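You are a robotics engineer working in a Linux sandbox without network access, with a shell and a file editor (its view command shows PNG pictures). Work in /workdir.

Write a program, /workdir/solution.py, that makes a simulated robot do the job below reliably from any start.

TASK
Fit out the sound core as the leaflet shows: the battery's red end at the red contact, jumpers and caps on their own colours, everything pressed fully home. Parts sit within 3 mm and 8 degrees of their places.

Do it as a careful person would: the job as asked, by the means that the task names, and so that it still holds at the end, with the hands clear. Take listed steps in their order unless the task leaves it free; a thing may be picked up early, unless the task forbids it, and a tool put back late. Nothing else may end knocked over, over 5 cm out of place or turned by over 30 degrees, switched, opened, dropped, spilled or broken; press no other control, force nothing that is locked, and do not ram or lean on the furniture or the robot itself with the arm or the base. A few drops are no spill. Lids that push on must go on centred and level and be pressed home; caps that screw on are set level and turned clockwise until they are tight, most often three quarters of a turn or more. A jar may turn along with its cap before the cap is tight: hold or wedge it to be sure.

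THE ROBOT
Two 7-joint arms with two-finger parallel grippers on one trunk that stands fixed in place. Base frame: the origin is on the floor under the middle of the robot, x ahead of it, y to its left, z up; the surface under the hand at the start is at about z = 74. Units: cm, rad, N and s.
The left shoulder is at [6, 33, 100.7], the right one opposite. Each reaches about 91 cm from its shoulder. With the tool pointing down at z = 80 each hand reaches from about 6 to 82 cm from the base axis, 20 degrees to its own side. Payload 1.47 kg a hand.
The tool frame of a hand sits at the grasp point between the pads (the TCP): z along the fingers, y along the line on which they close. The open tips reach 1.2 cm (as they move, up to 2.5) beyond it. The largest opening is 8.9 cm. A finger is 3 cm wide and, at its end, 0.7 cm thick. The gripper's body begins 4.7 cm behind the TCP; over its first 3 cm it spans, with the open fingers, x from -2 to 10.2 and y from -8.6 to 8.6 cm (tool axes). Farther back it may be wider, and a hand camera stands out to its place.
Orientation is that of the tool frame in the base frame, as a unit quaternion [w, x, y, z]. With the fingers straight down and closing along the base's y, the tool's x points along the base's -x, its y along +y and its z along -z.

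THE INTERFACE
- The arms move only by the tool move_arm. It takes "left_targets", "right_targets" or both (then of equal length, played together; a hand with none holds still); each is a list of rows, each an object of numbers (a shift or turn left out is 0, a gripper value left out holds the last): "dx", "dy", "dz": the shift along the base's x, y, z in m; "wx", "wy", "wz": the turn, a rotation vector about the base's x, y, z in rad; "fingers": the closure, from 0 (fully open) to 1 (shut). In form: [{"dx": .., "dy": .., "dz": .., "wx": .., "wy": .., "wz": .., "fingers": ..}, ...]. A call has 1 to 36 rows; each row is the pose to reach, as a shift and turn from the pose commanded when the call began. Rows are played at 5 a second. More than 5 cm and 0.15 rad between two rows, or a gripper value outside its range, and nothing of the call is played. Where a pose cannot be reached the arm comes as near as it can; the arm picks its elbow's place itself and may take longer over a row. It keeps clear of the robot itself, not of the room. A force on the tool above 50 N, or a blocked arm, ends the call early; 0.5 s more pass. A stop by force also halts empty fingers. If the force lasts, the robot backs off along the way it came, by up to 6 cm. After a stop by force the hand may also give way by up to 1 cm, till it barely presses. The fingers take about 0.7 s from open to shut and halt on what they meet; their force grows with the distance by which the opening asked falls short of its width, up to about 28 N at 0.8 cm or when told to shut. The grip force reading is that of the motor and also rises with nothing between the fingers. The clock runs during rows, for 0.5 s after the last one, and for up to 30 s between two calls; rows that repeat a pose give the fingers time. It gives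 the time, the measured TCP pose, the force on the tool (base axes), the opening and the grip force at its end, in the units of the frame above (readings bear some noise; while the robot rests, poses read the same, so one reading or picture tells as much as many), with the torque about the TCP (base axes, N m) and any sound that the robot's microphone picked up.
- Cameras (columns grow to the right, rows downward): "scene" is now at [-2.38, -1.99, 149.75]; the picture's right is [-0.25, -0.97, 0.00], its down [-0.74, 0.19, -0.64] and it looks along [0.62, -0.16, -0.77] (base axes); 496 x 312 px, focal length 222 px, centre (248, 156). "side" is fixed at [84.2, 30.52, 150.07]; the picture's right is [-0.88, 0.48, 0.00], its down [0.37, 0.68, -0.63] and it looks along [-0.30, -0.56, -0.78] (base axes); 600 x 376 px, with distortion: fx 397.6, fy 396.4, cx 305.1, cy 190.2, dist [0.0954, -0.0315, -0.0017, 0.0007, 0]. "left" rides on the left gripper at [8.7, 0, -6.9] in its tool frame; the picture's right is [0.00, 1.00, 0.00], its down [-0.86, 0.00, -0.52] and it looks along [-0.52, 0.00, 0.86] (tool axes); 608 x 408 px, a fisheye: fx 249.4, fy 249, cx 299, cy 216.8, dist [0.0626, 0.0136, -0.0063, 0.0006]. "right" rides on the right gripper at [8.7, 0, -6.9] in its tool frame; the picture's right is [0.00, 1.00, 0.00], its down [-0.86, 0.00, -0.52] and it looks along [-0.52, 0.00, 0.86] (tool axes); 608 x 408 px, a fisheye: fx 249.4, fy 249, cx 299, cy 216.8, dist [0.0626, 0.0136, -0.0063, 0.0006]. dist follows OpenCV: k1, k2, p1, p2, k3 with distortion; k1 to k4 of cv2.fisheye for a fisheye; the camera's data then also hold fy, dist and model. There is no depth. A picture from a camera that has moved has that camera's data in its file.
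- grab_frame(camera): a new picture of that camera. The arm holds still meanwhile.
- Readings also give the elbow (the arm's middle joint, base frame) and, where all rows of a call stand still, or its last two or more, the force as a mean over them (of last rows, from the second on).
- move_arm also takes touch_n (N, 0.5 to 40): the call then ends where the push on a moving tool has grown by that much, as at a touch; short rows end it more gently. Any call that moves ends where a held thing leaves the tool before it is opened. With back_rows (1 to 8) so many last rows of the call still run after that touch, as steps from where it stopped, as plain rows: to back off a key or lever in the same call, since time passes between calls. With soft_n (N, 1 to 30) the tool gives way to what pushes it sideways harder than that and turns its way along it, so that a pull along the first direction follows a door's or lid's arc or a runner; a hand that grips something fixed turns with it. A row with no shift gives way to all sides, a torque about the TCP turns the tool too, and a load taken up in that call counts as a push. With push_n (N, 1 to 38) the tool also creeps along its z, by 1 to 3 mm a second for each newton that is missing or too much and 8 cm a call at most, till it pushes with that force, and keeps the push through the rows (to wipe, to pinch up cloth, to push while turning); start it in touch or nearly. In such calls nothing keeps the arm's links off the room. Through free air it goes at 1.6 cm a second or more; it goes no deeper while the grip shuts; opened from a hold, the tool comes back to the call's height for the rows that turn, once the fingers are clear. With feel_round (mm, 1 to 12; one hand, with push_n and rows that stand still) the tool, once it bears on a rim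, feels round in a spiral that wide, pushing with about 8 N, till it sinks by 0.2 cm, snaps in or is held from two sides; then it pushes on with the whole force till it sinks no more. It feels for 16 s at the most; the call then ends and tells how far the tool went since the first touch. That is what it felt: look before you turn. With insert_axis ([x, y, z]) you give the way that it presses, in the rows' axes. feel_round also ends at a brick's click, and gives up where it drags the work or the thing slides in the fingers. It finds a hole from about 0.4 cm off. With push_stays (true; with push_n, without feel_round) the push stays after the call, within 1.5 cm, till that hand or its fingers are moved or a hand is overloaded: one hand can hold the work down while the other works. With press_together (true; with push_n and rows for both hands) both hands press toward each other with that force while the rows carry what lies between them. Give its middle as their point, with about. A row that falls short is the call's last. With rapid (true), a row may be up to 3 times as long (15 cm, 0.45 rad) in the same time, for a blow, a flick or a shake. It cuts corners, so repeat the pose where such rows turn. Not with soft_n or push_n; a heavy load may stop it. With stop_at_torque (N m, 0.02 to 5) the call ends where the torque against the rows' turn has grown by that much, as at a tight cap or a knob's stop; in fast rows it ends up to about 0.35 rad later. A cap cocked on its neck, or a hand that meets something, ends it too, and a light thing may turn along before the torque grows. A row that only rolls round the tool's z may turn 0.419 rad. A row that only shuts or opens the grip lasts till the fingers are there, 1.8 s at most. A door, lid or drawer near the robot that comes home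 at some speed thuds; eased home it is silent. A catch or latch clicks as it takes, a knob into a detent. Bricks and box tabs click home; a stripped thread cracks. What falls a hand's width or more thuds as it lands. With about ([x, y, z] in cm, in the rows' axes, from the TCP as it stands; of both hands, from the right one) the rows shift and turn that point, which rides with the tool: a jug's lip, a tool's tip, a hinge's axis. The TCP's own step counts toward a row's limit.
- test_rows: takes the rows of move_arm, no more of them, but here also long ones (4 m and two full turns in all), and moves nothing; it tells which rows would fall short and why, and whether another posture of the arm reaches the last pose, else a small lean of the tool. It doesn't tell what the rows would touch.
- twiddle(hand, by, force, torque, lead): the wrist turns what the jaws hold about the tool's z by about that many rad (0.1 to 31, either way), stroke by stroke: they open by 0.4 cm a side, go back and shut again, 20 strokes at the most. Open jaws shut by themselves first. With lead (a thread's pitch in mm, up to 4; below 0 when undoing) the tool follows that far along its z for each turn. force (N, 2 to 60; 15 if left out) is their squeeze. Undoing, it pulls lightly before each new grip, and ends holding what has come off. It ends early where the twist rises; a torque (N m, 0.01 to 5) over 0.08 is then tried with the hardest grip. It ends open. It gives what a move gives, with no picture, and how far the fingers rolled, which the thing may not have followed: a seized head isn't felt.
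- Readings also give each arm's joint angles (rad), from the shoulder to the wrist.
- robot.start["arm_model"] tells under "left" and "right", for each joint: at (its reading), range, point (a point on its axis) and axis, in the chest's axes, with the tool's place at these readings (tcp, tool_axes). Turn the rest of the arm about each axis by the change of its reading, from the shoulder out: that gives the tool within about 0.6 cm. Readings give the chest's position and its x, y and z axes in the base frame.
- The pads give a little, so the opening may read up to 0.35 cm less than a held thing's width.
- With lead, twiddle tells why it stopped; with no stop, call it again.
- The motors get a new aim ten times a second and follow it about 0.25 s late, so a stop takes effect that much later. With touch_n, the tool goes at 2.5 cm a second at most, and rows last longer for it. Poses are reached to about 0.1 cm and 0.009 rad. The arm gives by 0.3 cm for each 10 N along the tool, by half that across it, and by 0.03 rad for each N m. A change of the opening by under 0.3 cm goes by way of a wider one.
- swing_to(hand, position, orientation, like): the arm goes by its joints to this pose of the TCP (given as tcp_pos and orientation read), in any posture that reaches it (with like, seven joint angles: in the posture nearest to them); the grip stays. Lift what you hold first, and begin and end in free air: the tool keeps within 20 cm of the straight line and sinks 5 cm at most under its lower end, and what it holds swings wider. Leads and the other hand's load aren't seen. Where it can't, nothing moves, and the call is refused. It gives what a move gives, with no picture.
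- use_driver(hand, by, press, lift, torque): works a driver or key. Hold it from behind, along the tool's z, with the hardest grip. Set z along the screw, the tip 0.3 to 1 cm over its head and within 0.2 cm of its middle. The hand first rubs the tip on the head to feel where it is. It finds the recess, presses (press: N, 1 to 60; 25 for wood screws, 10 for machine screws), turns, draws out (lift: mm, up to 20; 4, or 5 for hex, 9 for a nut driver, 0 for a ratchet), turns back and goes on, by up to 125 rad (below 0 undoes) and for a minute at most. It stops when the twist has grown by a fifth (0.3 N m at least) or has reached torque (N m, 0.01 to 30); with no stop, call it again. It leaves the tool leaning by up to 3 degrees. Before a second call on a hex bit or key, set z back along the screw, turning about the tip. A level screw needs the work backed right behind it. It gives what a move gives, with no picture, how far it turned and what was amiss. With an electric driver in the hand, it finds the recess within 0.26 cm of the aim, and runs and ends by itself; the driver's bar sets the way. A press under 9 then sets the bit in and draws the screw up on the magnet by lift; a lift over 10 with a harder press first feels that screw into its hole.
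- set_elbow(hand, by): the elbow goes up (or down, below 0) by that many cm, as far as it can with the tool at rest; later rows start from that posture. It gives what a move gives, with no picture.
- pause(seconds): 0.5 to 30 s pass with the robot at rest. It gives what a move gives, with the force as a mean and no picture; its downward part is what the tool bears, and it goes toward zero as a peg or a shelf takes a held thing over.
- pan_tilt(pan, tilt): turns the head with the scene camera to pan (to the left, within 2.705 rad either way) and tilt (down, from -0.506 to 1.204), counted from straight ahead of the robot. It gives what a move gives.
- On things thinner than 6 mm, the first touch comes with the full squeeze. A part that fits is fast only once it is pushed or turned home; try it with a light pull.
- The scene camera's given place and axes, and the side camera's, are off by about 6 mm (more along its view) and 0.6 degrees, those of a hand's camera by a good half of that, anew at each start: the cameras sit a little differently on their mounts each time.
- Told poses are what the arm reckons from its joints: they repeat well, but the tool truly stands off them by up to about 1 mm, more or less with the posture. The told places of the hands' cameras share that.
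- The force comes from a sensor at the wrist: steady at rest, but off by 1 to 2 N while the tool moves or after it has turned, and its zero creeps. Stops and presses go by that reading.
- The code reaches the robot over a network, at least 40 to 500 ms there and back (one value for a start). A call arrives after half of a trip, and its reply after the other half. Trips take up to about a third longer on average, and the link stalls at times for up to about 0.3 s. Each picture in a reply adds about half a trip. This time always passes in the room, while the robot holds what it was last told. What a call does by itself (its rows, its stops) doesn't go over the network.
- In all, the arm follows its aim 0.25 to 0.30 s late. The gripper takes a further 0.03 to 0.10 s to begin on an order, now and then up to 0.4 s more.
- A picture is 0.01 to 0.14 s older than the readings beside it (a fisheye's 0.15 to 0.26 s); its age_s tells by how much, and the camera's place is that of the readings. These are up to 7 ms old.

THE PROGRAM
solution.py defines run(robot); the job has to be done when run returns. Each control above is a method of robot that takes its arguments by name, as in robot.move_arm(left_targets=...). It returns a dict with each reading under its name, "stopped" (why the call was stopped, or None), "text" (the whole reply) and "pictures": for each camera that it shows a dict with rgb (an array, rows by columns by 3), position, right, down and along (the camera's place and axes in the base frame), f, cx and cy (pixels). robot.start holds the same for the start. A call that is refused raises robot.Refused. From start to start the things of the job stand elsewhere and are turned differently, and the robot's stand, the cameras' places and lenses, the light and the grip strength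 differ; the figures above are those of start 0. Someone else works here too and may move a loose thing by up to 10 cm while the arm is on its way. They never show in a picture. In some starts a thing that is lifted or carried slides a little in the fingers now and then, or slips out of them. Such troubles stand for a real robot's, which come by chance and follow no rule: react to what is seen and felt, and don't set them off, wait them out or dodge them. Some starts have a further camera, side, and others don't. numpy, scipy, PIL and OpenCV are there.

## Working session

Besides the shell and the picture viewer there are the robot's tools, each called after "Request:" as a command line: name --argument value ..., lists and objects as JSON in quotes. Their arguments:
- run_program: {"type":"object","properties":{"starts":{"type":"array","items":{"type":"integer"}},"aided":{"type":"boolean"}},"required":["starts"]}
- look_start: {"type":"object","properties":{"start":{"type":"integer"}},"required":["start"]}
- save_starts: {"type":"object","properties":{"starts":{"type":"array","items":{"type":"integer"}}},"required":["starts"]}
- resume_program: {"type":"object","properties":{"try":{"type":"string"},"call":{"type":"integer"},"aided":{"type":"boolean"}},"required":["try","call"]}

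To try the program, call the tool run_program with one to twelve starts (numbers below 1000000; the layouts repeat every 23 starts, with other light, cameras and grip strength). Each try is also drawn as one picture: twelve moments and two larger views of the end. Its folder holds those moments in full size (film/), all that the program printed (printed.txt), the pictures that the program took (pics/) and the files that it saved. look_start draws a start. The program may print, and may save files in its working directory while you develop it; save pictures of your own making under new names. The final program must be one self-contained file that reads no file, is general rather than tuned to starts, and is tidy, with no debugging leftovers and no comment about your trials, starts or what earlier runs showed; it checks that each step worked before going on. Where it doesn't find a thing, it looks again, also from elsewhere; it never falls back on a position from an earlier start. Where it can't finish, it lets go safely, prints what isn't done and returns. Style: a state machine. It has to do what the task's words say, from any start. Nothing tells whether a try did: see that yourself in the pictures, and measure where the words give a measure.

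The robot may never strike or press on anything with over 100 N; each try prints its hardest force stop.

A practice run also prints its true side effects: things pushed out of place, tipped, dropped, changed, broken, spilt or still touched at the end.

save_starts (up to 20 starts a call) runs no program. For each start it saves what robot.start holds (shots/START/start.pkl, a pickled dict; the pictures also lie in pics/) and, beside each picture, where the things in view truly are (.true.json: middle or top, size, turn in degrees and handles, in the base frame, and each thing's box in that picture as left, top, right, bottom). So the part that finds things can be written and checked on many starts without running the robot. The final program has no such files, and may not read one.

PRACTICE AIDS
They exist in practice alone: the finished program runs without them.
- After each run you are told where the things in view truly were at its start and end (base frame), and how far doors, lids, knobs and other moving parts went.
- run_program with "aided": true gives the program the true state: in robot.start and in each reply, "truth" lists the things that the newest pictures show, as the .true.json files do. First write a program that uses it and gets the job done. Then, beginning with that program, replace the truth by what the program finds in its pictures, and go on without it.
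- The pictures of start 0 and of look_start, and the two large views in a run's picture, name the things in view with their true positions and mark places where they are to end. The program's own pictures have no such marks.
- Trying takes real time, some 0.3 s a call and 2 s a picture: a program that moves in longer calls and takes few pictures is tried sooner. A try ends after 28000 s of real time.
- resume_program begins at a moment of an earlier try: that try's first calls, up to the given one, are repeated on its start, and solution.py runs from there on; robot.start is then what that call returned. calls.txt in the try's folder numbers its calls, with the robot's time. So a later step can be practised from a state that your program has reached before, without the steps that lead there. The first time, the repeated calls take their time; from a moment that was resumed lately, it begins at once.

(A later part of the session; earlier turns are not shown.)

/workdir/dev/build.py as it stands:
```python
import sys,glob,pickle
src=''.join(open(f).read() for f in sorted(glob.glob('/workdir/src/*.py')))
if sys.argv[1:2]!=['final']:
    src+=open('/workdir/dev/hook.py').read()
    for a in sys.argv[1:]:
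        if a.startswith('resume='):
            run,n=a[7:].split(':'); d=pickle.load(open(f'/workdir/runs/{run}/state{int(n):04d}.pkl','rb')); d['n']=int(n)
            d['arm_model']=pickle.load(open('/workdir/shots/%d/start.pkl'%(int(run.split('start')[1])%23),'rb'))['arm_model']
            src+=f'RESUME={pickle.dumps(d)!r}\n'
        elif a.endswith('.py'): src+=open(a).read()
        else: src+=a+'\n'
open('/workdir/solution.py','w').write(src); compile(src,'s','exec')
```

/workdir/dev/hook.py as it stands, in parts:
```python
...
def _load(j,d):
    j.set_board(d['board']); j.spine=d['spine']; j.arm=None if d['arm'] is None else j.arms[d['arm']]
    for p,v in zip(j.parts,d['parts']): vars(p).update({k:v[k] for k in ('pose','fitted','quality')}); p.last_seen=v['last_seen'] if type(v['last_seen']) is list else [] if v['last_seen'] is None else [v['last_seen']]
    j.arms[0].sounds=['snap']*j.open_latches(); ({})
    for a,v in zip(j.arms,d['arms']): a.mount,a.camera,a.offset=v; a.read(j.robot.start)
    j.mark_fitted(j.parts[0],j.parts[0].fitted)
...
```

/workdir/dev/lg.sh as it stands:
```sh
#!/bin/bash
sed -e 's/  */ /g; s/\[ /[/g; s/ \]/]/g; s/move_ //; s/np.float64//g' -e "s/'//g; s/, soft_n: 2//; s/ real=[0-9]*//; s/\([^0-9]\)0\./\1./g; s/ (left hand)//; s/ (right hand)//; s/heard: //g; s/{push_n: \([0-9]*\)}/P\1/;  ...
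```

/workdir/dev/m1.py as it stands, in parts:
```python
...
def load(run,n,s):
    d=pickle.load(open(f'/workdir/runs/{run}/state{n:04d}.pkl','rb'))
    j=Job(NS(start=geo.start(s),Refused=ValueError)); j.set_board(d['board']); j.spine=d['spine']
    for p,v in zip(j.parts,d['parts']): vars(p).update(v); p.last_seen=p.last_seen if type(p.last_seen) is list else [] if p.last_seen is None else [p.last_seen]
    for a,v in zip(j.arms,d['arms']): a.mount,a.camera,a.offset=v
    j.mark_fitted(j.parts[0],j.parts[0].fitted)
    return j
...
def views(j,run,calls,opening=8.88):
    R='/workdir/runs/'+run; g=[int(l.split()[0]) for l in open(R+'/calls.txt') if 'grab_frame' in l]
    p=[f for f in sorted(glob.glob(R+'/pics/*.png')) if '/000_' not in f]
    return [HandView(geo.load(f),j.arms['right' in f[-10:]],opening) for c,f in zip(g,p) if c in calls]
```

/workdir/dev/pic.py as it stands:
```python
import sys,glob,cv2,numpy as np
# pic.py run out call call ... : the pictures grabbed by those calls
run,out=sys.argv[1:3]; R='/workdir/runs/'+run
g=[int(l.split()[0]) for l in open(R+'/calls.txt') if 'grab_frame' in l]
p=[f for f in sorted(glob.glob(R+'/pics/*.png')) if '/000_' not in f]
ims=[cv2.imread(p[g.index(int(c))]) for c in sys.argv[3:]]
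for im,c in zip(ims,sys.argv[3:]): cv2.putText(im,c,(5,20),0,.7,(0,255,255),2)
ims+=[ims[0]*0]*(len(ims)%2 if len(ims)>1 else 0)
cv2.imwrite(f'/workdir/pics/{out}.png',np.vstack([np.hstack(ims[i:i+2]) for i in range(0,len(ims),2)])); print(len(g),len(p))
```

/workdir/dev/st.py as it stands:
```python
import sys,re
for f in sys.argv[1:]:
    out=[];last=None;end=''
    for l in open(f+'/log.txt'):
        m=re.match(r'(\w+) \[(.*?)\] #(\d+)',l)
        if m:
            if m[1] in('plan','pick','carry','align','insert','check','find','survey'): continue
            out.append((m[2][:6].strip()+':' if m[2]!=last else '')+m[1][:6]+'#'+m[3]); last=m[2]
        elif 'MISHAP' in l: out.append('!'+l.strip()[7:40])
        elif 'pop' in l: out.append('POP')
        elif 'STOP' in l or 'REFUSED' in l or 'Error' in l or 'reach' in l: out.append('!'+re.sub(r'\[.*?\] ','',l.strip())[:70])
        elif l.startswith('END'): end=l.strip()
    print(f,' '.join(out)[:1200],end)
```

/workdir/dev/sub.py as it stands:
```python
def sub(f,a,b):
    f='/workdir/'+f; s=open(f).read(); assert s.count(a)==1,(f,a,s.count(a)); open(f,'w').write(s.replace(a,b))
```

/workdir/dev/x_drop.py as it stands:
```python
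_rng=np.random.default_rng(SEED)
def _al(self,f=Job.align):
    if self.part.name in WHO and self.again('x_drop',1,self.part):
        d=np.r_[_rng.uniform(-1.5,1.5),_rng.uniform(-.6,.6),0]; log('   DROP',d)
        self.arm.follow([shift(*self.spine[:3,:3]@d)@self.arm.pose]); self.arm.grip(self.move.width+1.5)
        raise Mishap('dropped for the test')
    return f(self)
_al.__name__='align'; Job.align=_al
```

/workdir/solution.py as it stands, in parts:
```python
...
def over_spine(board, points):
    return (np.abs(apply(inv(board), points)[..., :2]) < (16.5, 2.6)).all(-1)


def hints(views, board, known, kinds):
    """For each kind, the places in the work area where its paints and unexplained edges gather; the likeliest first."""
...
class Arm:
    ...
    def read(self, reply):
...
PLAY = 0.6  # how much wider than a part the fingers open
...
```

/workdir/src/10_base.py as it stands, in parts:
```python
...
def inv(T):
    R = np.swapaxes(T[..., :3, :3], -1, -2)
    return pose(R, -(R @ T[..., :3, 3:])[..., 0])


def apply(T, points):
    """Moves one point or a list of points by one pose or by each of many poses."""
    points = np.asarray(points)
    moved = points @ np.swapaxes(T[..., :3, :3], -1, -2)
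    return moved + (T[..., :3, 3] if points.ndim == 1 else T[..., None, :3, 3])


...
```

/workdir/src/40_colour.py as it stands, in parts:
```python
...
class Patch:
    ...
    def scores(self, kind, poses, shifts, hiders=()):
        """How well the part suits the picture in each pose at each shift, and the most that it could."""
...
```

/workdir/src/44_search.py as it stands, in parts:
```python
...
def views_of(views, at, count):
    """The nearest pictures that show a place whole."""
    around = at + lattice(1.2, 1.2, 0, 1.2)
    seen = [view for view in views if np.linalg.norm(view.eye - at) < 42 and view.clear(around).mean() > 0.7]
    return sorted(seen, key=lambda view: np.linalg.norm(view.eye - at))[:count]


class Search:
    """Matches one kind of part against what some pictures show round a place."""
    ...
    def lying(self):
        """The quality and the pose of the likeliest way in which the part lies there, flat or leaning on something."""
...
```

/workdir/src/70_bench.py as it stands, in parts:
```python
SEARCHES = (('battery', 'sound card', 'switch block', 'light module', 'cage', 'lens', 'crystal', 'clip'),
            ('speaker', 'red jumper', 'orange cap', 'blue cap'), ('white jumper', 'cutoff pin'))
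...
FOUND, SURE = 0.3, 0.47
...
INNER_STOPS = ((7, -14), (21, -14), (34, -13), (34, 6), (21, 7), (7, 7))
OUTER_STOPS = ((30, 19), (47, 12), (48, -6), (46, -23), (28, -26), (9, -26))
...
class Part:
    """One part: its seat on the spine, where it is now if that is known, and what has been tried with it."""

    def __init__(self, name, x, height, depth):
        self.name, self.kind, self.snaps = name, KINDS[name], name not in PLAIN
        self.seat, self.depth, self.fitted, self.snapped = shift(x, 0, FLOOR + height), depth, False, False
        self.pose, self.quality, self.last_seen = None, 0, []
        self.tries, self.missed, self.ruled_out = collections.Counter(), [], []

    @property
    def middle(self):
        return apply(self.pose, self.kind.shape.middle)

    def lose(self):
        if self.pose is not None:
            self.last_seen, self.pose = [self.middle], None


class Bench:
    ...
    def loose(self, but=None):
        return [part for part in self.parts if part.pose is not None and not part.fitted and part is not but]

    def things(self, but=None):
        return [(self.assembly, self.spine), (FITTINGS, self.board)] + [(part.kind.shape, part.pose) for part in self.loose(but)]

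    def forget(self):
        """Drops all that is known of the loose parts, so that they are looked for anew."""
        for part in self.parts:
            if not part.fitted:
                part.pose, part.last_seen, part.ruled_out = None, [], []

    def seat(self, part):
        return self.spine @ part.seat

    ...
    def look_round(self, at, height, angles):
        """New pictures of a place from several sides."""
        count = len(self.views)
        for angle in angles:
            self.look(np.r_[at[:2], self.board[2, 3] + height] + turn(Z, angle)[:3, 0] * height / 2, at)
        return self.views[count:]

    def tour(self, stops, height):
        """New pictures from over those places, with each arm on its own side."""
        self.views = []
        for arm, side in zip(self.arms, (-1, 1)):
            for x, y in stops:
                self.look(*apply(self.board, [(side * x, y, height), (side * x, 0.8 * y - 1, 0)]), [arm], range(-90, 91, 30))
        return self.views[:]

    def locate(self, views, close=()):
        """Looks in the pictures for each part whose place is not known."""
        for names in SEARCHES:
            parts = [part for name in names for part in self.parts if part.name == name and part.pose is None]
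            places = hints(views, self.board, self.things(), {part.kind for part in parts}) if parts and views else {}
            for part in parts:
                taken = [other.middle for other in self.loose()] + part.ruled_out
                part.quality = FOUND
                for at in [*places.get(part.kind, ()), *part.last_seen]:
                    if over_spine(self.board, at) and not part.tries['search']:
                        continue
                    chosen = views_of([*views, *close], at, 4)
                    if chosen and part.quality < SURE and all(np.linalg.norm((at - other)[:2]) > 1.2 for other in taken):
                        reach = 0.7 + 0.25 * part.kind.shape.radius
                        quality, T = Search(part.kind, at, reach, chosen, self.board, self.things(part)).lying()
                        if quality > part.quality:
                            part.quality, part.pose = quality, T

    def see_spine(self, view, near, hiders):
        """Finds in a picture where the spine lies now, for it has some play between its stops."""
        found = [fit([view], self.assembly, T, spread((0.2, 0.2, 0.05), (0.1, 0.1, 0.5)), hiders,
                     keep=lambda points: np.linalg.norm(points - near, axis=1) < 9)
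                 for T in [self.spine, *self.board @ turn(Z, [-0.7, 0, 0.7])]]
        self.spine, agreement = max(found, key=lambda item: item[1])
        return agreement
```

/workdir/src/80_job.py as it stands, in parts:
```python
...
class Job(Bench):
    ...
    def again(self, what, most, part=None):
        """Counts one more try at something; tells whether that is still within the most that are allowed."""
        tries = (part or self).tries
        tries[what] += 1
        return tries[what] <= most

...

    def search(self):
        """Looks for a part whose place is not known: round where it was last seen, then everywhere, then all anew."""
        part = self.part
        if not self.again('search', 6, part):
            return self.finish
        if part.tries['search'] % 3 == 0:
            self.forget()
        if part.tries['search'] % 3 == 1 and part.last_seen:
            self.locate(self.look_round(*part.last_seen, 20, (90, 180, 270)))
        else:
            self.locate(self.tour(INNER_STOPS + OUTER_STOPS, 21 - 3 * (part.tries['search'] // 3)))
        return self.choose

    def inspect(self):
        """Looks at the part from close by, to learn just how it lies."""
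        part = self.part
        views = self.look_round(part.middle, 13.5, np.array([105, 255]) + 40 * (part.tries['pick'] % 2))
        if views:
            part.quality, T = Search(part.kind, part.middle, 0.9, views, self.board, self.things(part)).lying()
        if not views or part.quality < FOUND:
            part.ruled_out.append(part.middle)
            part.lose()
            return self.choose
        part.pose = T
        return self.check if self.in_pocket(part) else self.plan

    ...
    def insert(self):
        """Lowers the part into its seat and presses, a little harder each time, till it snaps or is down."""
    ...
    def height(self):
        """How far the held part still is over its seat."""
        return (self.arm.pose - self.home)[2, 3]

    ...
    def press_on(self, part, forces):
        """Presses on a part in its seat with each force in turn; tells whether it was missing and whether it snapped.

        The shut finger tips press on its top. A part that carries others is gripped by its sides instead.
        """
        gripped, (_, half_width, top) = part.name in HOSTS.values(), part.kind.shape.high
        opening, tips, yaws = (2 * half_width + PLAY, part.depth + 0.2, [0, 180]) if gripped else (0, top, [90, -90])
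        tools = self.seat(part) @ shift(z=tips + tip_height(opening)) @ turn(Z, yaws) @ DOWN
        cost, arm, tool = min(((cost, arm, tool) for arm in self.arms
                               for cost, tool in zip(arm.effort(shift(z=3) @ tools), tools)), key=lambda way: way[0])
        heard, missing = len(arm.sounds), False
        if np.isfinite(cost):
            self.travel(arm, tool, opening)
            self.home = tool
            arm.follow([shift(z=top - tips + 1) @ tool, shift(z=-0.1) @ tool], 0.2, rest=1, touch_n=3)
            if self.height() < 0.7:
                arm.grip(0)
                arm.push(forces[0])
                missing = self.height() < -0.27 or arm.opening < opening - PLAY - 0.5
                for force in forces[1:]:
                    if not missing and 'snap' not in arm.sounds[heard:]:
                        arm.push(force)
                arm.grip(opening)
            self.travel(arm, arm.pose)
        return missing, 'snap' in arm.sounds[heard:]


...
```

Request:
run_program --starts '[3,4]' --aided true

```text
start 3: the program crashed; ended at 0 s after 0 calls; force stops 0; side effects: none; picture: runs/023_start3/film.png
truly, at the start (base frame, cm): speaker middle [50.2, 43.3, 76.4], turned 34.0 degrees; lens block middle [45.7, -14.8, 75.3], turned -19.0 degrees; copper light module middle [46.5, -0.5, 75.0], turned 170.0 degrees; purple crystal middle [57.4, -28.8, 75.3], turned 4.0 degrees; crystal cage middle [54.0, -22.0, 77.0], turned -38.0 degrees; green battery middle [44.9, 37.5, 74.9], turned -166.0 degrees; battery clip middle [75.3, 32.6, 75.1], turned -10.0 degrees; battery clip middle [47.1, 2.1, 75.4], turned 117.0 degrees; sound card middle [74.1, 38.9, 75.7], turned 19.0 degrees; red jumper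 middle [60.5, 36.3, 76.1], turned -14.0 degrees; white jumper middle [60.5, 32.4, 76.1], turned 155.0 degrees; cutoff pin middle [65.8, -20.7, 76.1], turned 25.0 degrees; switch block middle [62.8, -25.7, 75.8], turned -90.0 degrees; orange button cap middle [56.4, -8.5, 75.7], turned -164.0 degrees; blue button cap middle [40.2, -18.1, 74.6], turned 53.0 degrees; core spine middle [60.8, 9.8, 76.2], turned -90.0 degrees
truly, at the end (base frame, cm): speaker middle [50.2, 43.3, 76.4], turned 34.0 degrees; lens block middle [45.7, -14.8, 75.3], turned -19.0 degrees; copper light module middle [46.5, -0.5, 75.0], turned 170.0 degrees; purple crystal middle [57.4, -28.8, 75.3], turned 4.0 degrees; crystal cage middle [54.0, -22.0, 77.0], turned -38.0 degrees; green battery middle [44.9, 37.5, 74.9], turned -166.0 degrees; battery clip middle [75.3, 32.6, 75.1], turned -10.0 degrees; battery clip middle [47.1, 2.1, 75.4], turned 117.0 degrees; sound card middle [74.1, 38.9, 75.7], turned 19.0 degrees; red jumper middle [60.5, 36.3, 76.1], turned -14.0 degrees; white jumper middle [60.5, 32.4, 76.1], turned 155.0 degrees; cutoff pin middle [65.8, -20.7, 76.1], turned 25.0 degrees; switch block middle [62.8, -25.7, 75.8], turned -90.0 degrees; orange button cap middle [56.4, -8.5, 75.7], turned -164.0 degrees; blue button cap middle [40.2, -18.1, 74.6], turned 53.0 degrees; core spine middle [60.8, 9.8, 76.2], turned -90.0 degrees
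Traceback (most recent call last):
  File "solution.py", line 1846, in <module>
    _rng=np.random.default_rng(SEED)
                               ^^^^
NameError: name 'SEED' is not defined

start 4: the program crashed; ended at 0 s after 0 calls; force stops 0; side effects: none; picture: runs/023_start4/film.png
truly, at the start (base frame, cm): speaker middle [52.4, 5.7, 76.4], turned -72.0 degrees; lens block middle [66.9, -37.7, 75.3], turned -172.0 degrees; copper light module middle [50.1, -27.9, 76.3], turned -104.0 degrees; purple crystal middle [62.8, -26.5, 76.4], turned -15.0 degrees; crystal cage middle [45.2, -20.8, 75.4], turned -88.0 degrees; green battery middle [48.5, 9.6, 75.9], turned -174.0 degrees; battery clip middle [72.5, 37.9, 75.1], turned 95.0 degrees; battery clip middle [54.6, 33.2, 76.2], turned 112.0 degrees; sound card middle [75.0, 17.1, 75.4], turned 110.0 degrees; red jumper middle [72.7, 10.6, 76.1], turned -20.0 degrees; white jumper middle [74.8, 8.0, 74.6], turned 55.0 degrees; cutoff pin middle [53.7, -15.6, 76.1], turned 171.0 degrees; switch block middle [74.7, -1.6, 75.6], turned -70.0 degrees; orange button cap middle [55.7, -24.5, 75.7], turned 61.0 degrees; blue button cap middle [65.9, -32.6, 75.7], turned 110.0 degrees; core spine middle [60.8, -0.2, 76.2], turned -90.0 degrees
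truly, at the end (base frame, cm): speaker middle [52.4, 5.7, 76.4], turned -72.0 degrees; lens block middle [66.9, -37.7, 75.3], turned -172.0 degrees; copper light module middle [50.1, -27.9, 76.3], turned -104.0 degrees; purple crystal middle [62.8, -26.5, 76.4], turned -15.0 degrees; crystal cage middle [45.2, -20.8, 75.4], turned -88.0 degrees; green battery middle [48.5, 9.6, 75.9], turned -174.0 degrees; battery clip middle [72.5, 37.9, 75.1], turned 95.0 degrees; battery clip middle [54.6, 33.2, 76.2], turned 112.0 degrees; sound card middle [75.0, 17.1, 75.4], turned 110.0 degrees; red jumper middle [72.7, 10.6, 76.1], turned -20.0 degrees; white jumper middle [74.8, 8.0, 74.6], turned 55.0 degrees; cutoff pin middle [53.7, -15.6, 76.1], turned 171.0 degrees; switch block middle [74.7, -1.6, 75.6], turned -70.0 degrees; orange button cap middle [55.7, -24.5, 75.7], turned 61.0 degrees; blue button cap middle [65.9, -32.6, 75.7], turned 110.0 degrees; core spine middle [60.8, -0.2, 76.2], turned -90.0 degrees
Traceback (most recent call last):
  File "solution.py", line 1846, in <module>
    _rng=np.random.default_rng(SEED)
                               ^^^^
NameError: name 'SEED' is not defined
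```

```bash
cd /workdir; python dev/build.py "SEED=1" dev/x_drop.py "WHO=set(KINDS)"; python -c "import runpy; runpy.run_path('solution.py')"; rm -f log.txt
```

```text
(no output)
```

Request:
run_program --starts '[3,4]' --aided true

```text
start 3: the program ran to its end; ended at 1508 s after 761 calls; force stops 0; side effects: none; picture: runs/024_start3/film.png
truly, at the start (base frame, cm): speaker middle [50.2, 43.3, 76.4], turned 34.0 degrees; lens block middle [45.7, -14.8, 75.3], turned -19.0 degrees; copper light module middle [46.5, -0.5, 75.0], turned 170.0 degrees; purple crystal middle [57.4, -28.8, 75.3], turned 4.0 degrees; crystal cage middle [54.0, -22.0, 77.0], turned -38.0 degrees; green battery middle [44.9, 37.5, 74.9], turned -166.0 degrees; battery clip middle [75.3, 32.6, 75.1], turned -10.0 degrees; battery clip middle [47.1, 2.1, 75.4], turned 117.0 degrees; sound card middle [74.1, 38.9, 75.7], turned 19.0 degrees; red jumper middle [60.5, 36.3, 76.1], turned -14.0 degrees; white jumper middle [60.5, 32.4, 76.1], turned 155.0 degrees; cutoff pin middle [65.8, -20.7, 76.1], turned 25.0 degrees; switch block middle [62.8, -25.7, 75.8], turned -90.0 degrees; orange button cap middle [56.4, -8.5, 75.7], turned -164.0 degrees; blue button cap middle [40.2, -18.1, 74.6], turned 53.0 degrees; core spine middle [60.8, 9.8, 76.2], turned -90.0 degrees
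truly, at the end (base frame, cm): speaker middle [60.9, 23.5, 77.0], turned -90.0 degrees; lens block middle [45.7, -14.8, 75.3], turned -19.0 degrees; copper light module middle [46.5, -0.5, 75.0], turned 170.0 degrees; purple crystal middle [57.4, -28.8, 75.3], turned 4.0 degrees; crystal cage middle [54.0, -22.0, 77.0], turned -38.0 degrees; green battery middle [60.9, 18.9, 76.6], turned -90.0 degrees; battery clip middle [60.9, 17.0, 76.8], turned -90.0 degrees; battery clip middle [60.9, 20.8, 76.8], turned 90.0 degrees; sound card middle [60.9, 12.3, 76.6], turned -90.0 degrees; red jumper middle [60.9, 13.7, 78.0], turned -89.0 degrees; white jumper middle [60.9, 9.2, 77.9], turned -89.0 degrees; cutoff pin middle [65.8, -20.7, 76.1], turned 25.0 degrees; switch block middle [60.9, 5.1, 76.9], turned -90.0 degrees; orange button cap middle [56.4, -8.5, 75.7], turned -164.0 degrees; blue button cap middle [40.2, -18.1, 74.6], turned 53.0 degrees
Mishap: dropped for the test.
Mishap: dropped for the test.
Mishap: dropped for the test.
Mishap: dropped for the test.
Mishap: the left hand did not get to its goal (stopped in row 12 (left hand): the held thing left the tool; the commanded pose is now the measured one).
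Mishap: dropped for the test.
Mishap: dropped for the test.
Mishap: dropped for the test.
Mishap: dropped for the test.
Not done: the white jumper is not fitted.
Not done: the cutoff pin is not fitted.
Not done: the orange cap is not fitted.
Not done: the blue cap is not fitted.
Not done: the crystal is not fitted.
Not done: the light module is not fitted.
Not done: the lens is not fitted.
Not done: the cage is not fitted.
Not done: a part has not snapped home.

start 4: the program ran to its end; ended at 1904 s after 810 calls; force stops 0; side effects: none; picture: runs/024_start4/film.png
truly, at the start (base frame, cm): speaker middle [52.4, 5.7, 76.4], turned -72.0 degrees; lens block middle [66.9, -37.7, 75.3], turned -172.0 degrees; copper light module middle [50.1, -27.9, 76.3], turned -104.0 degrees; purple crystal middle [62.8, -26.5, 76.4], turned -15.0 degrees; crystal cage middle [45.2, -20.8, 75.4], turned -88.0 degrees; green battery middle [48.5, 9.6, 75.9], turned -174.0 degrees; battery clip middle [72.5, 37.9, 75.1], turned 95.0 degrees; battery clip middle [54.6, 33.2, 76.2], turned 112.0 degrees; sound card middle [75.0, 17.1, 75.4], turned 110.0 degrees; red jumper middle [72.7, 10.6, 76.1], turned -20.0 degrees; white jumper middle [74.8, 8.0, 74.6], turned 55.0 degrees; cutoff pin middle [53.7, -15.6, 76.1], turned 171.0 degrees; switch block middle [74.7, -1.6, 75.6], turned -70.0 degrees; orange button cap middle [55.7, -24.5, 75.7], turned 61.0 degrees; blue button cap middle [65.9, -32.6, 75.7], turned 110.0 degrees; core spine middle [60.8, -0.2, 76.2], turned -90.0 degrees
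truly, at the end (base frame, cm): speaker middle [60.9, 13.5, 77.0], turned -90.0 degrees; lens block middle [66.9, -37.7, 75.3], turned -172.0 degrees; copper light module middle [50.1, -27.9, 76.3], turned -104.0 degrees; purple crystal middle [62.8, -26.5, 76.4], turned -15.0 degrees; crystal cage middle [45.2, -20.8, 75.4], turned -88.0 degrees; green battery middle [60.9, 9.0, 76.6], turned -91.0 degrees; battery clip middle [60.9, 7.1, 76.8], turned 90.0 degrees; battery clip middle [60.9, 10.9, 76.8], turned -90.0 degrees; sound card middle [60.9, 2.3, 76.6], turned -90.0 degrees; red jumper middle [60.9, 3.7, 78.0], turned 90.0 degrees; white jumper middle [61.2, 2.0, 78.1], turned 90.0 degrees; cutoff pin middle [53.7, -15.6, 76.1], turned 171.0 degrees; switch block middle [60.8, -4.8, 76.9], turned -90.0 degrees; orange button cap middle [55.7, -24.5, 75.7], turned 61.0 degrees; blue button cap middle [65.9, -32.6, 75.7], turned 110.0 degrees
Mishap: dropped for the test.
Mishap: dropped for the test.
Mishap: dropped for the test.
Mishap: dropped for the test.
Mishap: dropped for the test.
Mishap: dropped for the test.
Mishap: dropped for the test.
Mishap: dropped for the test.
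Not done: the white jumper is not fitted.
Not done: the cutoff pin is not fitted.
Not done: the orange cap is not fitted.
Not done: the blue cap is not fitted.
Not done: the crystal is not fitted.
Not done: the light module is not fitted.
Not done: the lens is not fitted.
Not done: the cage is not fitted.
Not done: a part has not snapped home.
```

```bash
cd /workdir/runs; python ../dev/st.py 024_start3 024_start4 | cut -c1-1500; for s in 3 4; do bash ../dev/lg.sh 024_start$s/log.txt | awk '/white jumper/{f=1} f' | grep -vE "swing|^ *$| G F| T[45] F" | tail -n +4 | head -22 | cut -c1-170; done
```

```text
024_start3 !dropped for the test speake:recove#55 search#66 inspec#75 !dropped for the test batter:recove#106 search#116 clip:set_do#154 inspec#156 set_do#173 inspec#175 !dropped for the test recove#190 search#201 !dropped for the test recove#236 search#247 !#281 move_ {} F o 0.0  STOP stopped in row 12 (left hand): the held th !the left hand did not get to its  sound:recove#281 search#283 !dropped for the test recove#301 tamp#312 tamp#332 POP relatc#344 !dropped for the test switch:recove#381 search#390 !dropped for the test red ju:recove#424 search#435 inspec#444 !dropped for the test white:recove#475 search#486 search#493 search#544 search#600 search#654 search#707 search#760 finish#760 END 761 real=2490 cpu=232
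024_start4 !dropped for the test speake:recove#55 search#66 inspec#75 !#96 move_ {'push_n': 8, 'feel_round': 3} F o 2.6 rel 0.3d STOP stopped !dropped for the test batter:recove#113 search#124 !dropped for the test clip:recove#159 tamp#170 search#184 !dropped for the test recove#216 search#227 POP relatc#253 sound:set_do#267 inspec#269 !dropped for the test recove#287 tamp#297 tamp#317 relatc#337 switch:set_do#375 inspec#377 !dropped for the test recove#391 search#403 !dropped for the test red ju:recove#436 search#448 set_do#466 inspec#468 white:set_do#497 inspec#499 !dropped for the test recove#517 search#529 inspec#537 search#543 search#596 search#648 search#704 search#757 search#809 finish#809 END 810 real=2976 cpu=254
 hover q.57 [.02 -.02 .] [. . -.2]
carry [white jumper] #471 t=990
align [white jumper] #473 t=994
 DROP [-.59 -.06 .]
 MISHAP dropped for the test
recover [white jumper] #475 t=997
check [white jumper] #477 t=1000
 spine a.61 [.11 .08 -.02] [. . .]
 #479 seated q.17 h.00 true [1.64 .03 .1] -89.0 175
 spine a.57 [.09 .03 .02] [. .2 .]
 #486 seated q.03 h.06 true [1.66 .08 .06] -89.0 175
search [white jumper] #486 t=1018
 q [.08, .16, .04, .03, .07, -.05, .0] missing [white jumper]
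search [white jumper] #493 t=1031
 q [.13, .05, .04, .03, .05, .04, .16] missing [white jumper]
search [white jumper] #544 t=1107
 q [.69, .66, .7, .7, .82, .82, .14, .08, .14, .04, -.0, .04, .55] missing [white jumper]
search [white jumper] #600 t=1199
 q [.03, .02, .1, .09, .07, .03] missing [white jumper]
search [white jumper] #654 t=1305
 q [.04, .04, .13, .14, .03, .04] missing [white jumper]
search [white jumper] #707 t=1391
 hover q.67 [.08 .02 .] [. . -.2]
carry [white jumper] #495 t=1216
set_down [white jumper] #497 t=1221
inspect [white jumper] #499 t=1226
 q [.69] [.08 -8.91 .55] -90/-0y-48
plan [white jumper] #508 t=1249
 right 1.6 60/-0y-60 > -30/-0y-90 True
pick [white jumper] #508 t=1249
 hover q.69 [-.04 -.05 .] [. . -.2]
carry [white jumper] #513 t=1264
align [white jumper] #515 t=1270
 DROP [-.59 -.06 .]
 MISHAP dropped for the test
recover [white jumper] #517 t=1273
check [white jumper] #519 t=1277
 spine a.64 [. .03 .] [. .3 -.2]
 #521 seated q.22 h.56 true [-1.02 .34 .24] 90.0 69
 spine a.59 [-.04 .01 .01] [-.1 .1 -.3]
 #529 seated q-.00 h-.08 true [-.98 .36 .24] 90.0 69
search [white jumper] #529 t=1299
 q [.13, .11, .09, .06, .12, .11, .37] missing []
inspect [white jumper] #537 t=1319
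```

```bash
cd /workdir/runs; for s in 3 4; do grep grab 024_start$s/calls.txt | awk '$1>475&&$1<545{printf "%s ",$1}'; echo; done; python ../dev/pic.py 024_start3 a 486 489 491 493; python ../dev/pic.py 024_start4 b 529 533 535 537 2>&1 | tail -1
```

```text
479 482 486 488 491 493 495 497 499 501 503 505 507 509 511 514 516 519 522 524 526 528 530 532 534 536 538 540 542 544 
478 484 490 493 504 508 511 521 525 529 532 535 537 540 543 
ValueError: 533 is not in listTraceback (most recent call last):
  File "/workdir/runs/../dev/pic.py", line 6, in <module>
    ims=[cv2.imread(p[g.index(int(c))]) for c in sys.argv[3:]]
                      ~~~~~~~^^^^^^^^
ValueError: 489 is not in list
```

```bash
cd /workdir/runs; python ../dev/pic.py 024_start3 a 486 491; python ../dev/pic.py 024_start4 b 529 535; python -c "
import cv2,numpy as np
cv2.imwrite('../pics/a.png',np.vstack([cv2.imread('../pics/a.png'),cv2.imread('../pics/b.png')]))"; bash ../dev/lg.sh 024_start4/log.txt | grep -A14 "inspect .white jumper. #537" | grep -v swing | cut -c1-170
```

```text
229 229
236 236
inspect [white jumper] #537 t=1319
 q [.29]
search [white jumper] #543 t=1345
 q [.05, .02, .05, .0, .04, .07] missing [white jumper]
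search [white jumper] #596 t=1441
 q [.69, .56, .68, .67, .76, .75, .05, .07, .13, .07, .04, .08, .53] missing [white jumper]
search [white jumper] #648 t=1544
 q [.04, .08, .08, .09, .08, -.02] missing [white jumper]
search [white jumper] #704 t=1669
 q [.08, .05, .08, .09, .02, .02] missing [white jumper]
search [white jumper] #757 t=1776
```

View /workdir/pics/a.png

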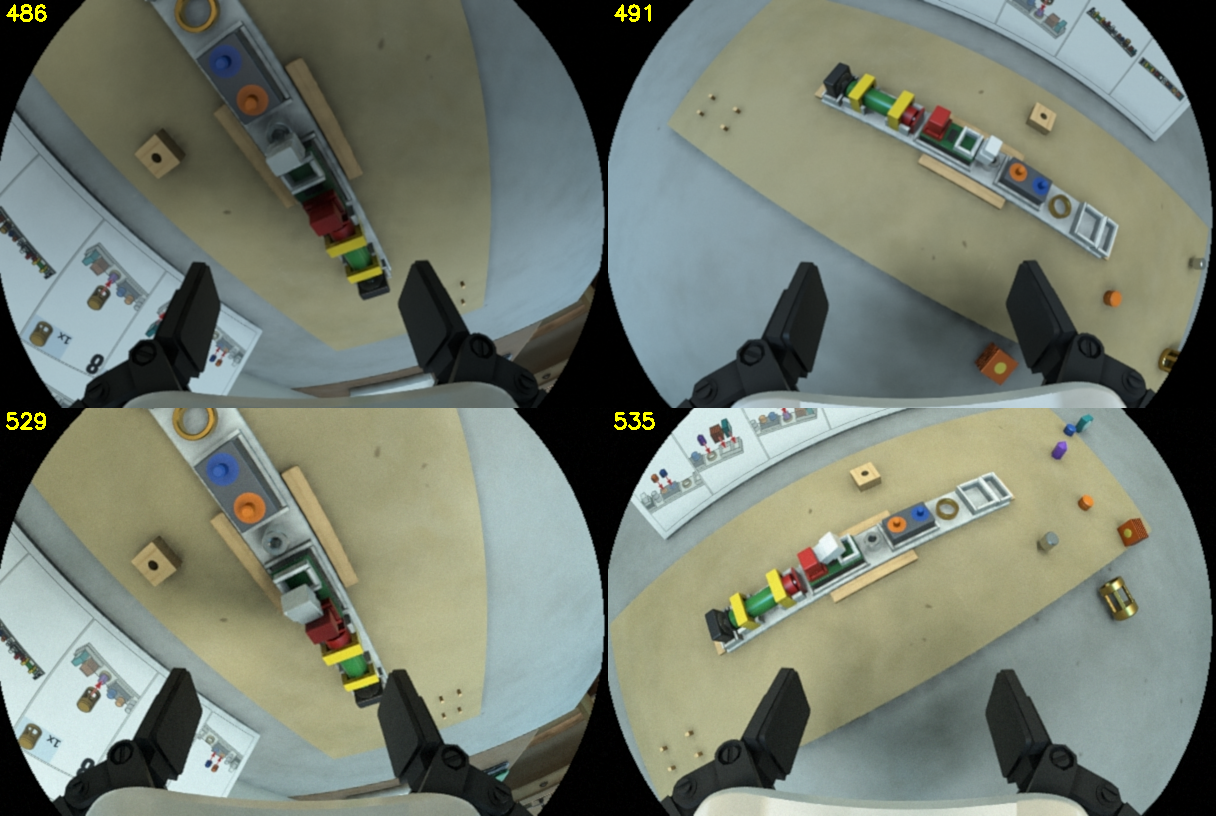

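```bash
cd /workdir/dev; export OMP_NUM_THREADS=1 OPENBLAS_NUM_THREADS=1; cat > m4.py <<'E'
from m1 import *
def both(j,S):
    t=time.time(); q,T=S.lying()
    if T is None: return 'none'
    sc,most=np.sum([[v.item() for v in p.scores(S.kind,T[None],np.zeros((1,3)),S.near)] for p in S.patches],0)
    return f'q{q:.2f} s{sc/most:.2f} {(apply(inv(j.seat(j.parts[7])),apply(T,S.kind.shape.middle))-S.kind.shape.middle).round(1)} t{np.degrees(np.arccos(T[2,2])):.0f} {time.time()-t:.0f}s'
for run,n,s,sets in (('024_start3',486,3,([482,486],[488,491,493],[482,486,488,491,493])),('024_start4',529,4,([525,529],[532,535,537],[540,543],[525,529,540,543]))):
    j=load(run,n,s); p=j.parts[7]; print(run)
    for c in sets:
        V=views(j,run,c); at=p.last_seen[0]
        print(c,[both(j,Search(p.kind,at+j.spine[:3,0]*dx,1.05,views_of(V,at,4),j.board,j.things(p))) for dx in (-1.8,0,1.8)])
E
python m4.py
```

```text
024_start3
[482, 486] ['q0.22 s-0.02 [-0.9 -0.5  0.8] t159 2s', 'q0.22 s-0.02 [-0.8 -0.5  0.9] t167 2s', 'q0.27 s0.01 [ 1.7  0.  -0.1] t176 1s']
[488, 491, 493] ['none', 'none', 'q0.29 s0.10 [1.5 0.  0. ] t164 3s']
[482, 486, 488, 491, 493] ['q0.11 s-0.12 [-0.7 -0.5  0.8] t125 3s', 'none', 'q0.28 s0.05 [ 1.7  0.  -0.1] t176 3s']
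024_start4
[525, 529] ['q0.39 s0.10 [-1.1  0.3  0.2] t71 2s', 'q0.39 s0.10 [-1.1  0.3  0.2] t71 2s', 'q0.16 s-0.07 [ 1.2 -0.4  0.8] t148 2s']
[532, 535, 537] ['q0.38 s0.11 [-1.   0.3  0.2] t72 2s', 'q0.37 s0.11 [-1.   0.3  0.2] t72 3s', 'q0.07 s-0.16 [ 1.7 -0.8  0.5] t153 2s']
[540, 543] ['q0.22 s-0.03 [-0.9  0.3 -0. ] t3 2s', 'q0.15 s-0.02 [-0.6  0.3 -0.1] t35 2s', 'q0.05 s-0.13 [ 2.2 -0.2  0.4] t129 2s']
[525, 529, 540, 543] ['q0.33 s0.06 [-1.   0.3  0.2] t71 3s', 'q0.34 s0.05 [-1.   0.3  0.2] t72 3s', 'q0.06 s-0.07 [ 2.2 -0.5  0.6] t125 3s']
```

```bash
cd /workdir/runs; p(){ bash ../dev/lg.sh 024_start$1/log.txt | awk -v a=$2 -v b=$3 '{if(match($0,/#[0-9]+/)){n=substr($0,RSTART+1,RLENGTH-1)+0}; if(n>=a&&n<=b)print substr($0,1,110)}' | grep -v "swing\|spine a"; }; p 3 301 362; echo; p 4 244 262; p 4 287 350
```

```text
 #301 G F [-.7 -.3 1.1] o 3.87 
 MISHAP dropped for the test
recover [sound card] #301 t=644
 #302 G F [-.4 -.2 .9] o .0 
 #303 G F [-.4 -.4 .9] o 3.0 
check [sound card] #303 t=647
 #305 seated q.45 h.22 true [-.14 -.02 .29] -90.0 0
 #312 seated q.47 h.14 true [-.11 . .23] -90.0 0
tamp [sound card] #312 t=665
 press_on sound card -2.59
 #314 T3 F [-.1 -.3 -.1] o 2.91 rel [-.01 -.01 -.13] .3d 
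 #315 G F [. -.2 -.1] o 2.4 rel [-.01 -.01 -.12] .3d 
 #316 P7 F [-1.6 -.1 5.7] o 2.4 rel [.02 .04 -.15] .4d 
 #317 P11 F [-.2 .1 8.8] o 2.4 rel [.03 .03 -.16] .5d 
 #318 P14 F [-.5 -.3 12.8] o 2.4 rel [.03 .03 -.16] .5d 
 #319 P18 F [-1.6 .5 17.4] o 2.4 rel [.04 .03 -.17] .6d 
 #320 G F [. -.4 -.4] o 2.91 rel [.03 .04 -.12] .6d 
check [sound card] #323 t=687
 #325 seated q.45 h.17 true [-.13 -.05 .28] -90.0 0
 #332 seated q.47 h.13 true [-.09 -.01 .23] -90.0 0
tamp [sound card] #332 t=706
 press_on sound card -2.59
 #334 T3 F [. .1 -.1] o 2.97 rel [-.01 -.03 -.12] .4d 
 #335 G F [.6 .3 .2] o 2.4 rel [-.02 -.01 -.11] .4d 
 #336 P7 F [1.1 -.1 5.2] o 2.4 rel [.03 .07 -.14] .4d 
 #337 P11 F [-1.6 1.2 10.3] o 2.4 rel [.03 .08 -.16] .4d 
 #338 P14 F [-1.7 1.5 13.9] o 2.4 rel [.04 .09 -.18] .4d snap
 #339 G F [-.2 . .4] o 2.91 rel [.04 .08 -.13] .4d pop
check [sound card] #342 t=726
 #344 seated q.45 h.19 true [-.06 -.02 .29] -90.0 0
relatch [sound card] #344 t=728
 press_on sound card -2.59
 #346 T3 F [.1 -.6 .1] o 2.91 rel [-.07 .01 -.17] .3d 
 #347 G F [.6 . 1.7] o 2.4 rel [-.08 .03 -.1] .3d 
 #348 P4 F [-.9 .5 4.1] o 2.4 rel [-.07 .03 -.1] .3d 
 #349 G F [. -.1 -.2] o 2.91 rel [-.08 .02 -.1] .3d 
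 press_on clip -7.28
 #353 T3 F [-.2 .4 .7] o .0 rel [. .03 .1] .2d TOUCH
 #354 G F [-.3 .4 .3] o .0 rel [. .03 .1] .2d 
 #355 P4 F [-.1 .3 2.8] o .0 rel [. .02 .09] .1d 
 #356 G F [.1 .5 3.1] o .0 rel [.01 .02 .09] .1d 
 press_on battery -9.18
 #360 T3 F [.3 .2 .1] o .0 rel [. .03 .03] .2d TOUCH
 #361 G F [.4 .3 -.2] o .0 rel [-.01 .02 .03] .2d 
 #362 P4 F [. .6 2.4] o .0 rel [. .05 .03] .2d 

 #244 T4 F [. .1 .3] o 2.73 
 #245 hold q.40 slide .04 [.03 . .03] true [. . .05] 2
insert [clip] #245 t=571
 #246 T4 F [.3 -.1 .] o 2.73 rel [.01 . 1.66] .2d 
 #247 T3 F [.1 .2 .6] o 2.73 rel [. .01 .18] .2d TOUCH
 #248 P5 F [-.4 .4 4.3] o 2.73 rel [. .03 .15] .2d 
 #249 P7 F [-2.4 1.4 6.7] o 2.67 rel [-.01 -.01 .04] .2d snap
 #250 G F [.1 .1 -.1] o 3.32 rel [-.01 -.01 .05] .2d pop
check [clip] #250 t=584
 #253 seated q.52 h.06 true [.01 -.06 .03] 89.0 1
relatch [clip] #253 t=587
 press_on clip -7.28
 #255 T3 F [. -.1 .4] o .0 rel [.01 .04 .12] .4d TOUCH snap
 #256 G F [. . .] o .0 rel [.01 .04 .13] .4d 
 #257 P4 F [-.6 .3 3.9] o .0 rel [.02 .05 .11] .3d 
 #258 G F [-.7 .4 3.9] o .0 rel [.02 .05 .11] .3d 
plan [sound card] #260 t=603
 left 4.76 -2/0y-160 > -30/0y-90 False
pick [sound card] #260 t=603
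 #287 G F [-.8 -.3 .] o 3.81 
 MISHAP dropped for the test
recover [sound card] #287 t=689
 #288 G F [-.8 -.2 .1] o .0 
 #289 G F [-.8 -.2 .1] o 3.01 
check [sound card] #289 t=692
 #291 seated q.32 h.22 true [-.01 -.32 .33] -91.0 14
 #297 seated q.29 h.17 true [.01 -.32 .3] -91.0 14
tamp [sound card] #297 t=708
 press_on sound card -2.59
 #300 T3 F [. -.2 .1] o 2.91 rel [.03 .04 -.11] .2d 
 #301 G F [.1 . .5] o 2.39 rel [.03 .03 -.08] .1d 
 #302 P7 F [-.1 -.2 5.3] o 2.39 rel [-.01 .07 -.1] .3d 
 #303 P11 F [-.1 -.2 10.] o 2.39 rel [-.01 .06 -.11] .6d 
 #304 P14 F [-2.2 -1.7 14.4] o 2.39 rel [-.02 .07 -.12] .6d 
 #305 P18 F [-2. -1.6 17.8] o 2.39 rel [. .08 -.14] .3d 
 #306 G F [. . .] o 2.91 rel [.02 .05 -.11] .3d 
check [sound card] #309 t=739
 #311 seated q.45 h.17 true [.09 .03 .23] -91.0 0
 #317 seated q.51 h.12 true [.1 .06 .19] -91.0 0
tamp [sound card] #317 t=754
 press_on sound card -2.59
 #320 T3 F [-.1 .1 .3] o 2.94 rel [-.04 .05 -.06] .4d 
 #321 G F [.2 . .2] o 2.39 rel [.06 .01 -.11] .4d 
 #322 P7 F [-1.4 -1. 6.7] o 2.39 rel [-.06 .17 -.13] .4d 
 #323 P11 F [-.8 -.5 10.1] o 2.39 rel [-.07 .16 -.14] .5d 
 #324 P14 F [.6 .6 12.] o 2.39 rel [-.07 .16 -.14] .7d 
 #325 P18 F [-2.1 -1.6 18.] o 2.39 rel [-.07 .16 -.15] .7d 
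 #326 G F [-.3 -.1 .2] o 2.91 rel [-.08 .14 -.11] .7d 
check [sound card] #329 t=787
 #331 seated q.44 h.18 true [.06 -.06 .24] -90.0 0
 #337 seated q.50 h.14 true [.08 -.04 .22] -90.0 0
relatch [sound card] #337 t=802
 press_on sound card -2.59
 #340 T3 F [.5 .2 -.1] o 3.01 rel [.01 -.05 -.1] .5d 
 #341 G F [1.5 . 1.2] o 2.39 rel [.03 .03 -.06] .6d 
 #342 P4 F [.1 -.8 3.6] o 2.39 rel [.01 .04 -.07] .3d 
 #343 G F [.3 -.2 2.4] o 3.04 rel [-.04 .02 -.2] .5d 
 press_on clip -7.28
 #348 T3 F [-.3 . .5] o .0 rel [-.03 .06 .12] .1d TOUCH
 #349 G F [-.3 . .2] o .0 rel [-.03 .06 .13] .1d 
 #350 P4 F [-1.6 .5 4.6] o .0 rel [-.02 .08 .1] .2d 
```

```bash
cd /workdir; python - <<'E'
import sys; sys.path.insert(0,'dev')
from sub import sub
sub('src/80_job.py',"part.depth + 0.2, [0, 180])","part.depth + 0.42, [0, 180])")
sub('src/80_job.py',"missing = self.height() < -0.27 or arm.opening < opening - PLAY - 0.5","missing = arm.opening < half_width if gripped else self.height() < -0.27")
s=open('src/80_job.py').read()
a=s.index("    def search(self):"); b=s.index("    def inspect(self):")
s=s[:a]+'''    def search(self):
        """Looks for a part whose place is not known: by turns round where it was last seen and all over the table."""
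        part, count = self.part, self.part.tries['search']
        if not self.again('search', 8, part):
            return self.finish
        if count % 4 == 3:
            self.forget()
        if count % 2 == 0 and part.last_seen is not None:
            self.locate(self.look_round(part.last_seen, 14 if count else 20, np.array([90, 180, 270]) + 8 * count))
        else:
            self.locate(self.tour(INNER_STOPS + OUTER_STOPS, 21 - count / 2))
        return self.choose

'''+s[b:]
open('src/80_job.py','w').write(s)
sub('src/80_job.py','''        views = self.look_round(part.middle, 13.5, np.array([105, 255]) + 40 * (part.tries['pick'] % 2))
''','''        angles = np.array([105, 255] if not over_spine(self.board, part.middle) else [70, 140, 210, 280])
        views = self.look_round(part.middle, 13.5, angles + 40 * (part.tries['pick'] % 2))
''')
sub('src/80_job.py',"if not views or part.quality < FOUND:","if not views or part.quality < part.least:")
sub('src/70_bench.py',"self.pose, self.quality, self.last_seen = None, 0, []","self.pose, self.quality, self.last_seen = None, 0, None")
sub('src/70_bench.py',"self.last_seen, self.pose = [self.middle], None","self.last_seen, self.pose = self.middle, None")
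sub('src/70_bench.py',"                part.pose, part.last_seen, part.ruled_out = None, [], []\n","                part.lose()\n                part.ruled_out = []\n")
sub('src/70_bench.py','''    def lose(self):''','''    @property
    def least(self):
        """The quality that a match must have; less is asked the longer the part has been looked for."""
        return FOUND - 0.012 * self.tries['search']

    def lose(self):''')
s=open('src/70_bench.py').read()
a=s.index("    def locate(self"); b=s.index("    def see_spine(")
s=s[:a]+'''    def locate(self, views, close=()):
        """Looks in the pictures for each part whose place is not known."""
        for names in SEARCHES if views else ():
            parts = [part for name in names for part in self.parts if part.name == name and part.pose is None]
            hinted = hints(views, self.board, self.things(), {part.kind for part in parts}) if parts else {}
            for part in parts:
                part.quality, reach = part.least, 0.7 + 0.25 * part.kind.shape.radius
                for at in self.places(part, hinted[part.kind]):
                    chosen = views_of([*views, *close], at, 4)
                    if chosen and part.quality < SURE:
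                        quality, T = Search(part.kind, at, reach, chosen, self.board, self.things(part)).lying()
                        if quality > part.quality:
                            part.quality, part.pose = quality, T

    def places(self, part, hinted):
        """Where a part may lie: at its hints or where it was last seen, and on the spine only once it is missed."""
        places = list(hinted)
        if part.last_seen is not None:
            along = (0, -2, 2, -4, 4) if over_spine(self.board, part.last_seen) else (0,)
            places += [part.last_seen + step * self.spine[:3, 0] for step in along]
        taken = [other.middle for other in self.loose()] + part.ruled_out
        return [at for at in places if all(np.linalg.norm((at - other)[:2]) > 1.2 for other in taken)
                and (part.tries['search'] or not over_spine(self.board, at))]

'''+s[b:]
open('src/70_bench.py','w').write(s)
sub('dev/hook.py',"p.last_seen=v['last_seen'] if type(v['last_seen']) is list else [] if v['last_seen'] is None else [v['last_seen']]","p.last_seen=v['last_seen'] if type(v['last_seen']) is not list else (v['last_seen']+[None])[0]")
sub('dev/m1.py',"p.last_seen=p.last_seen if type(p.last_seen) is list else [] if p.last_seen is None else [p.last_seen]","p.last_seen=p.last_seen if type(p.last_seen) is not list else (p.last_seen+[None])[0]")
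E
sed -n '/def inspect/,/def plan/p' src/80_job.py; python dev/build.py "SEED=2" dev/x_drop.py "WHO=set(KINDS)-{'speaker','battery','clip','switch block','red jumper'}"; python -c "import runpy; runpy.run_path('solution.py')"; rm -f log.txt
```

```text
    def inspect(self):
        """Looks at the part from close by, to learn just how it lies."""
        part = self.part
        angles = np.array([105, 255] if not over_spine(self.board, part.middle) else [70, 140, 210, 280])
        views = self.look_round(part.middle, 13.5, angles + 40 * (part.tries['pick'] % 2))
        if views:
            part.quality, T = Search(part.kind, part.middle, 0.9, views, self.board, self.things(part)).lying()
        if not views or part.quality < part.least:
            part.ruled_out.append(part.middle)
            part.lose()
            return self.choose
        part.pose = T
        return self.check if self.in_pocket(part) else self.plan

    # States that move a part

    def plan(self):
```

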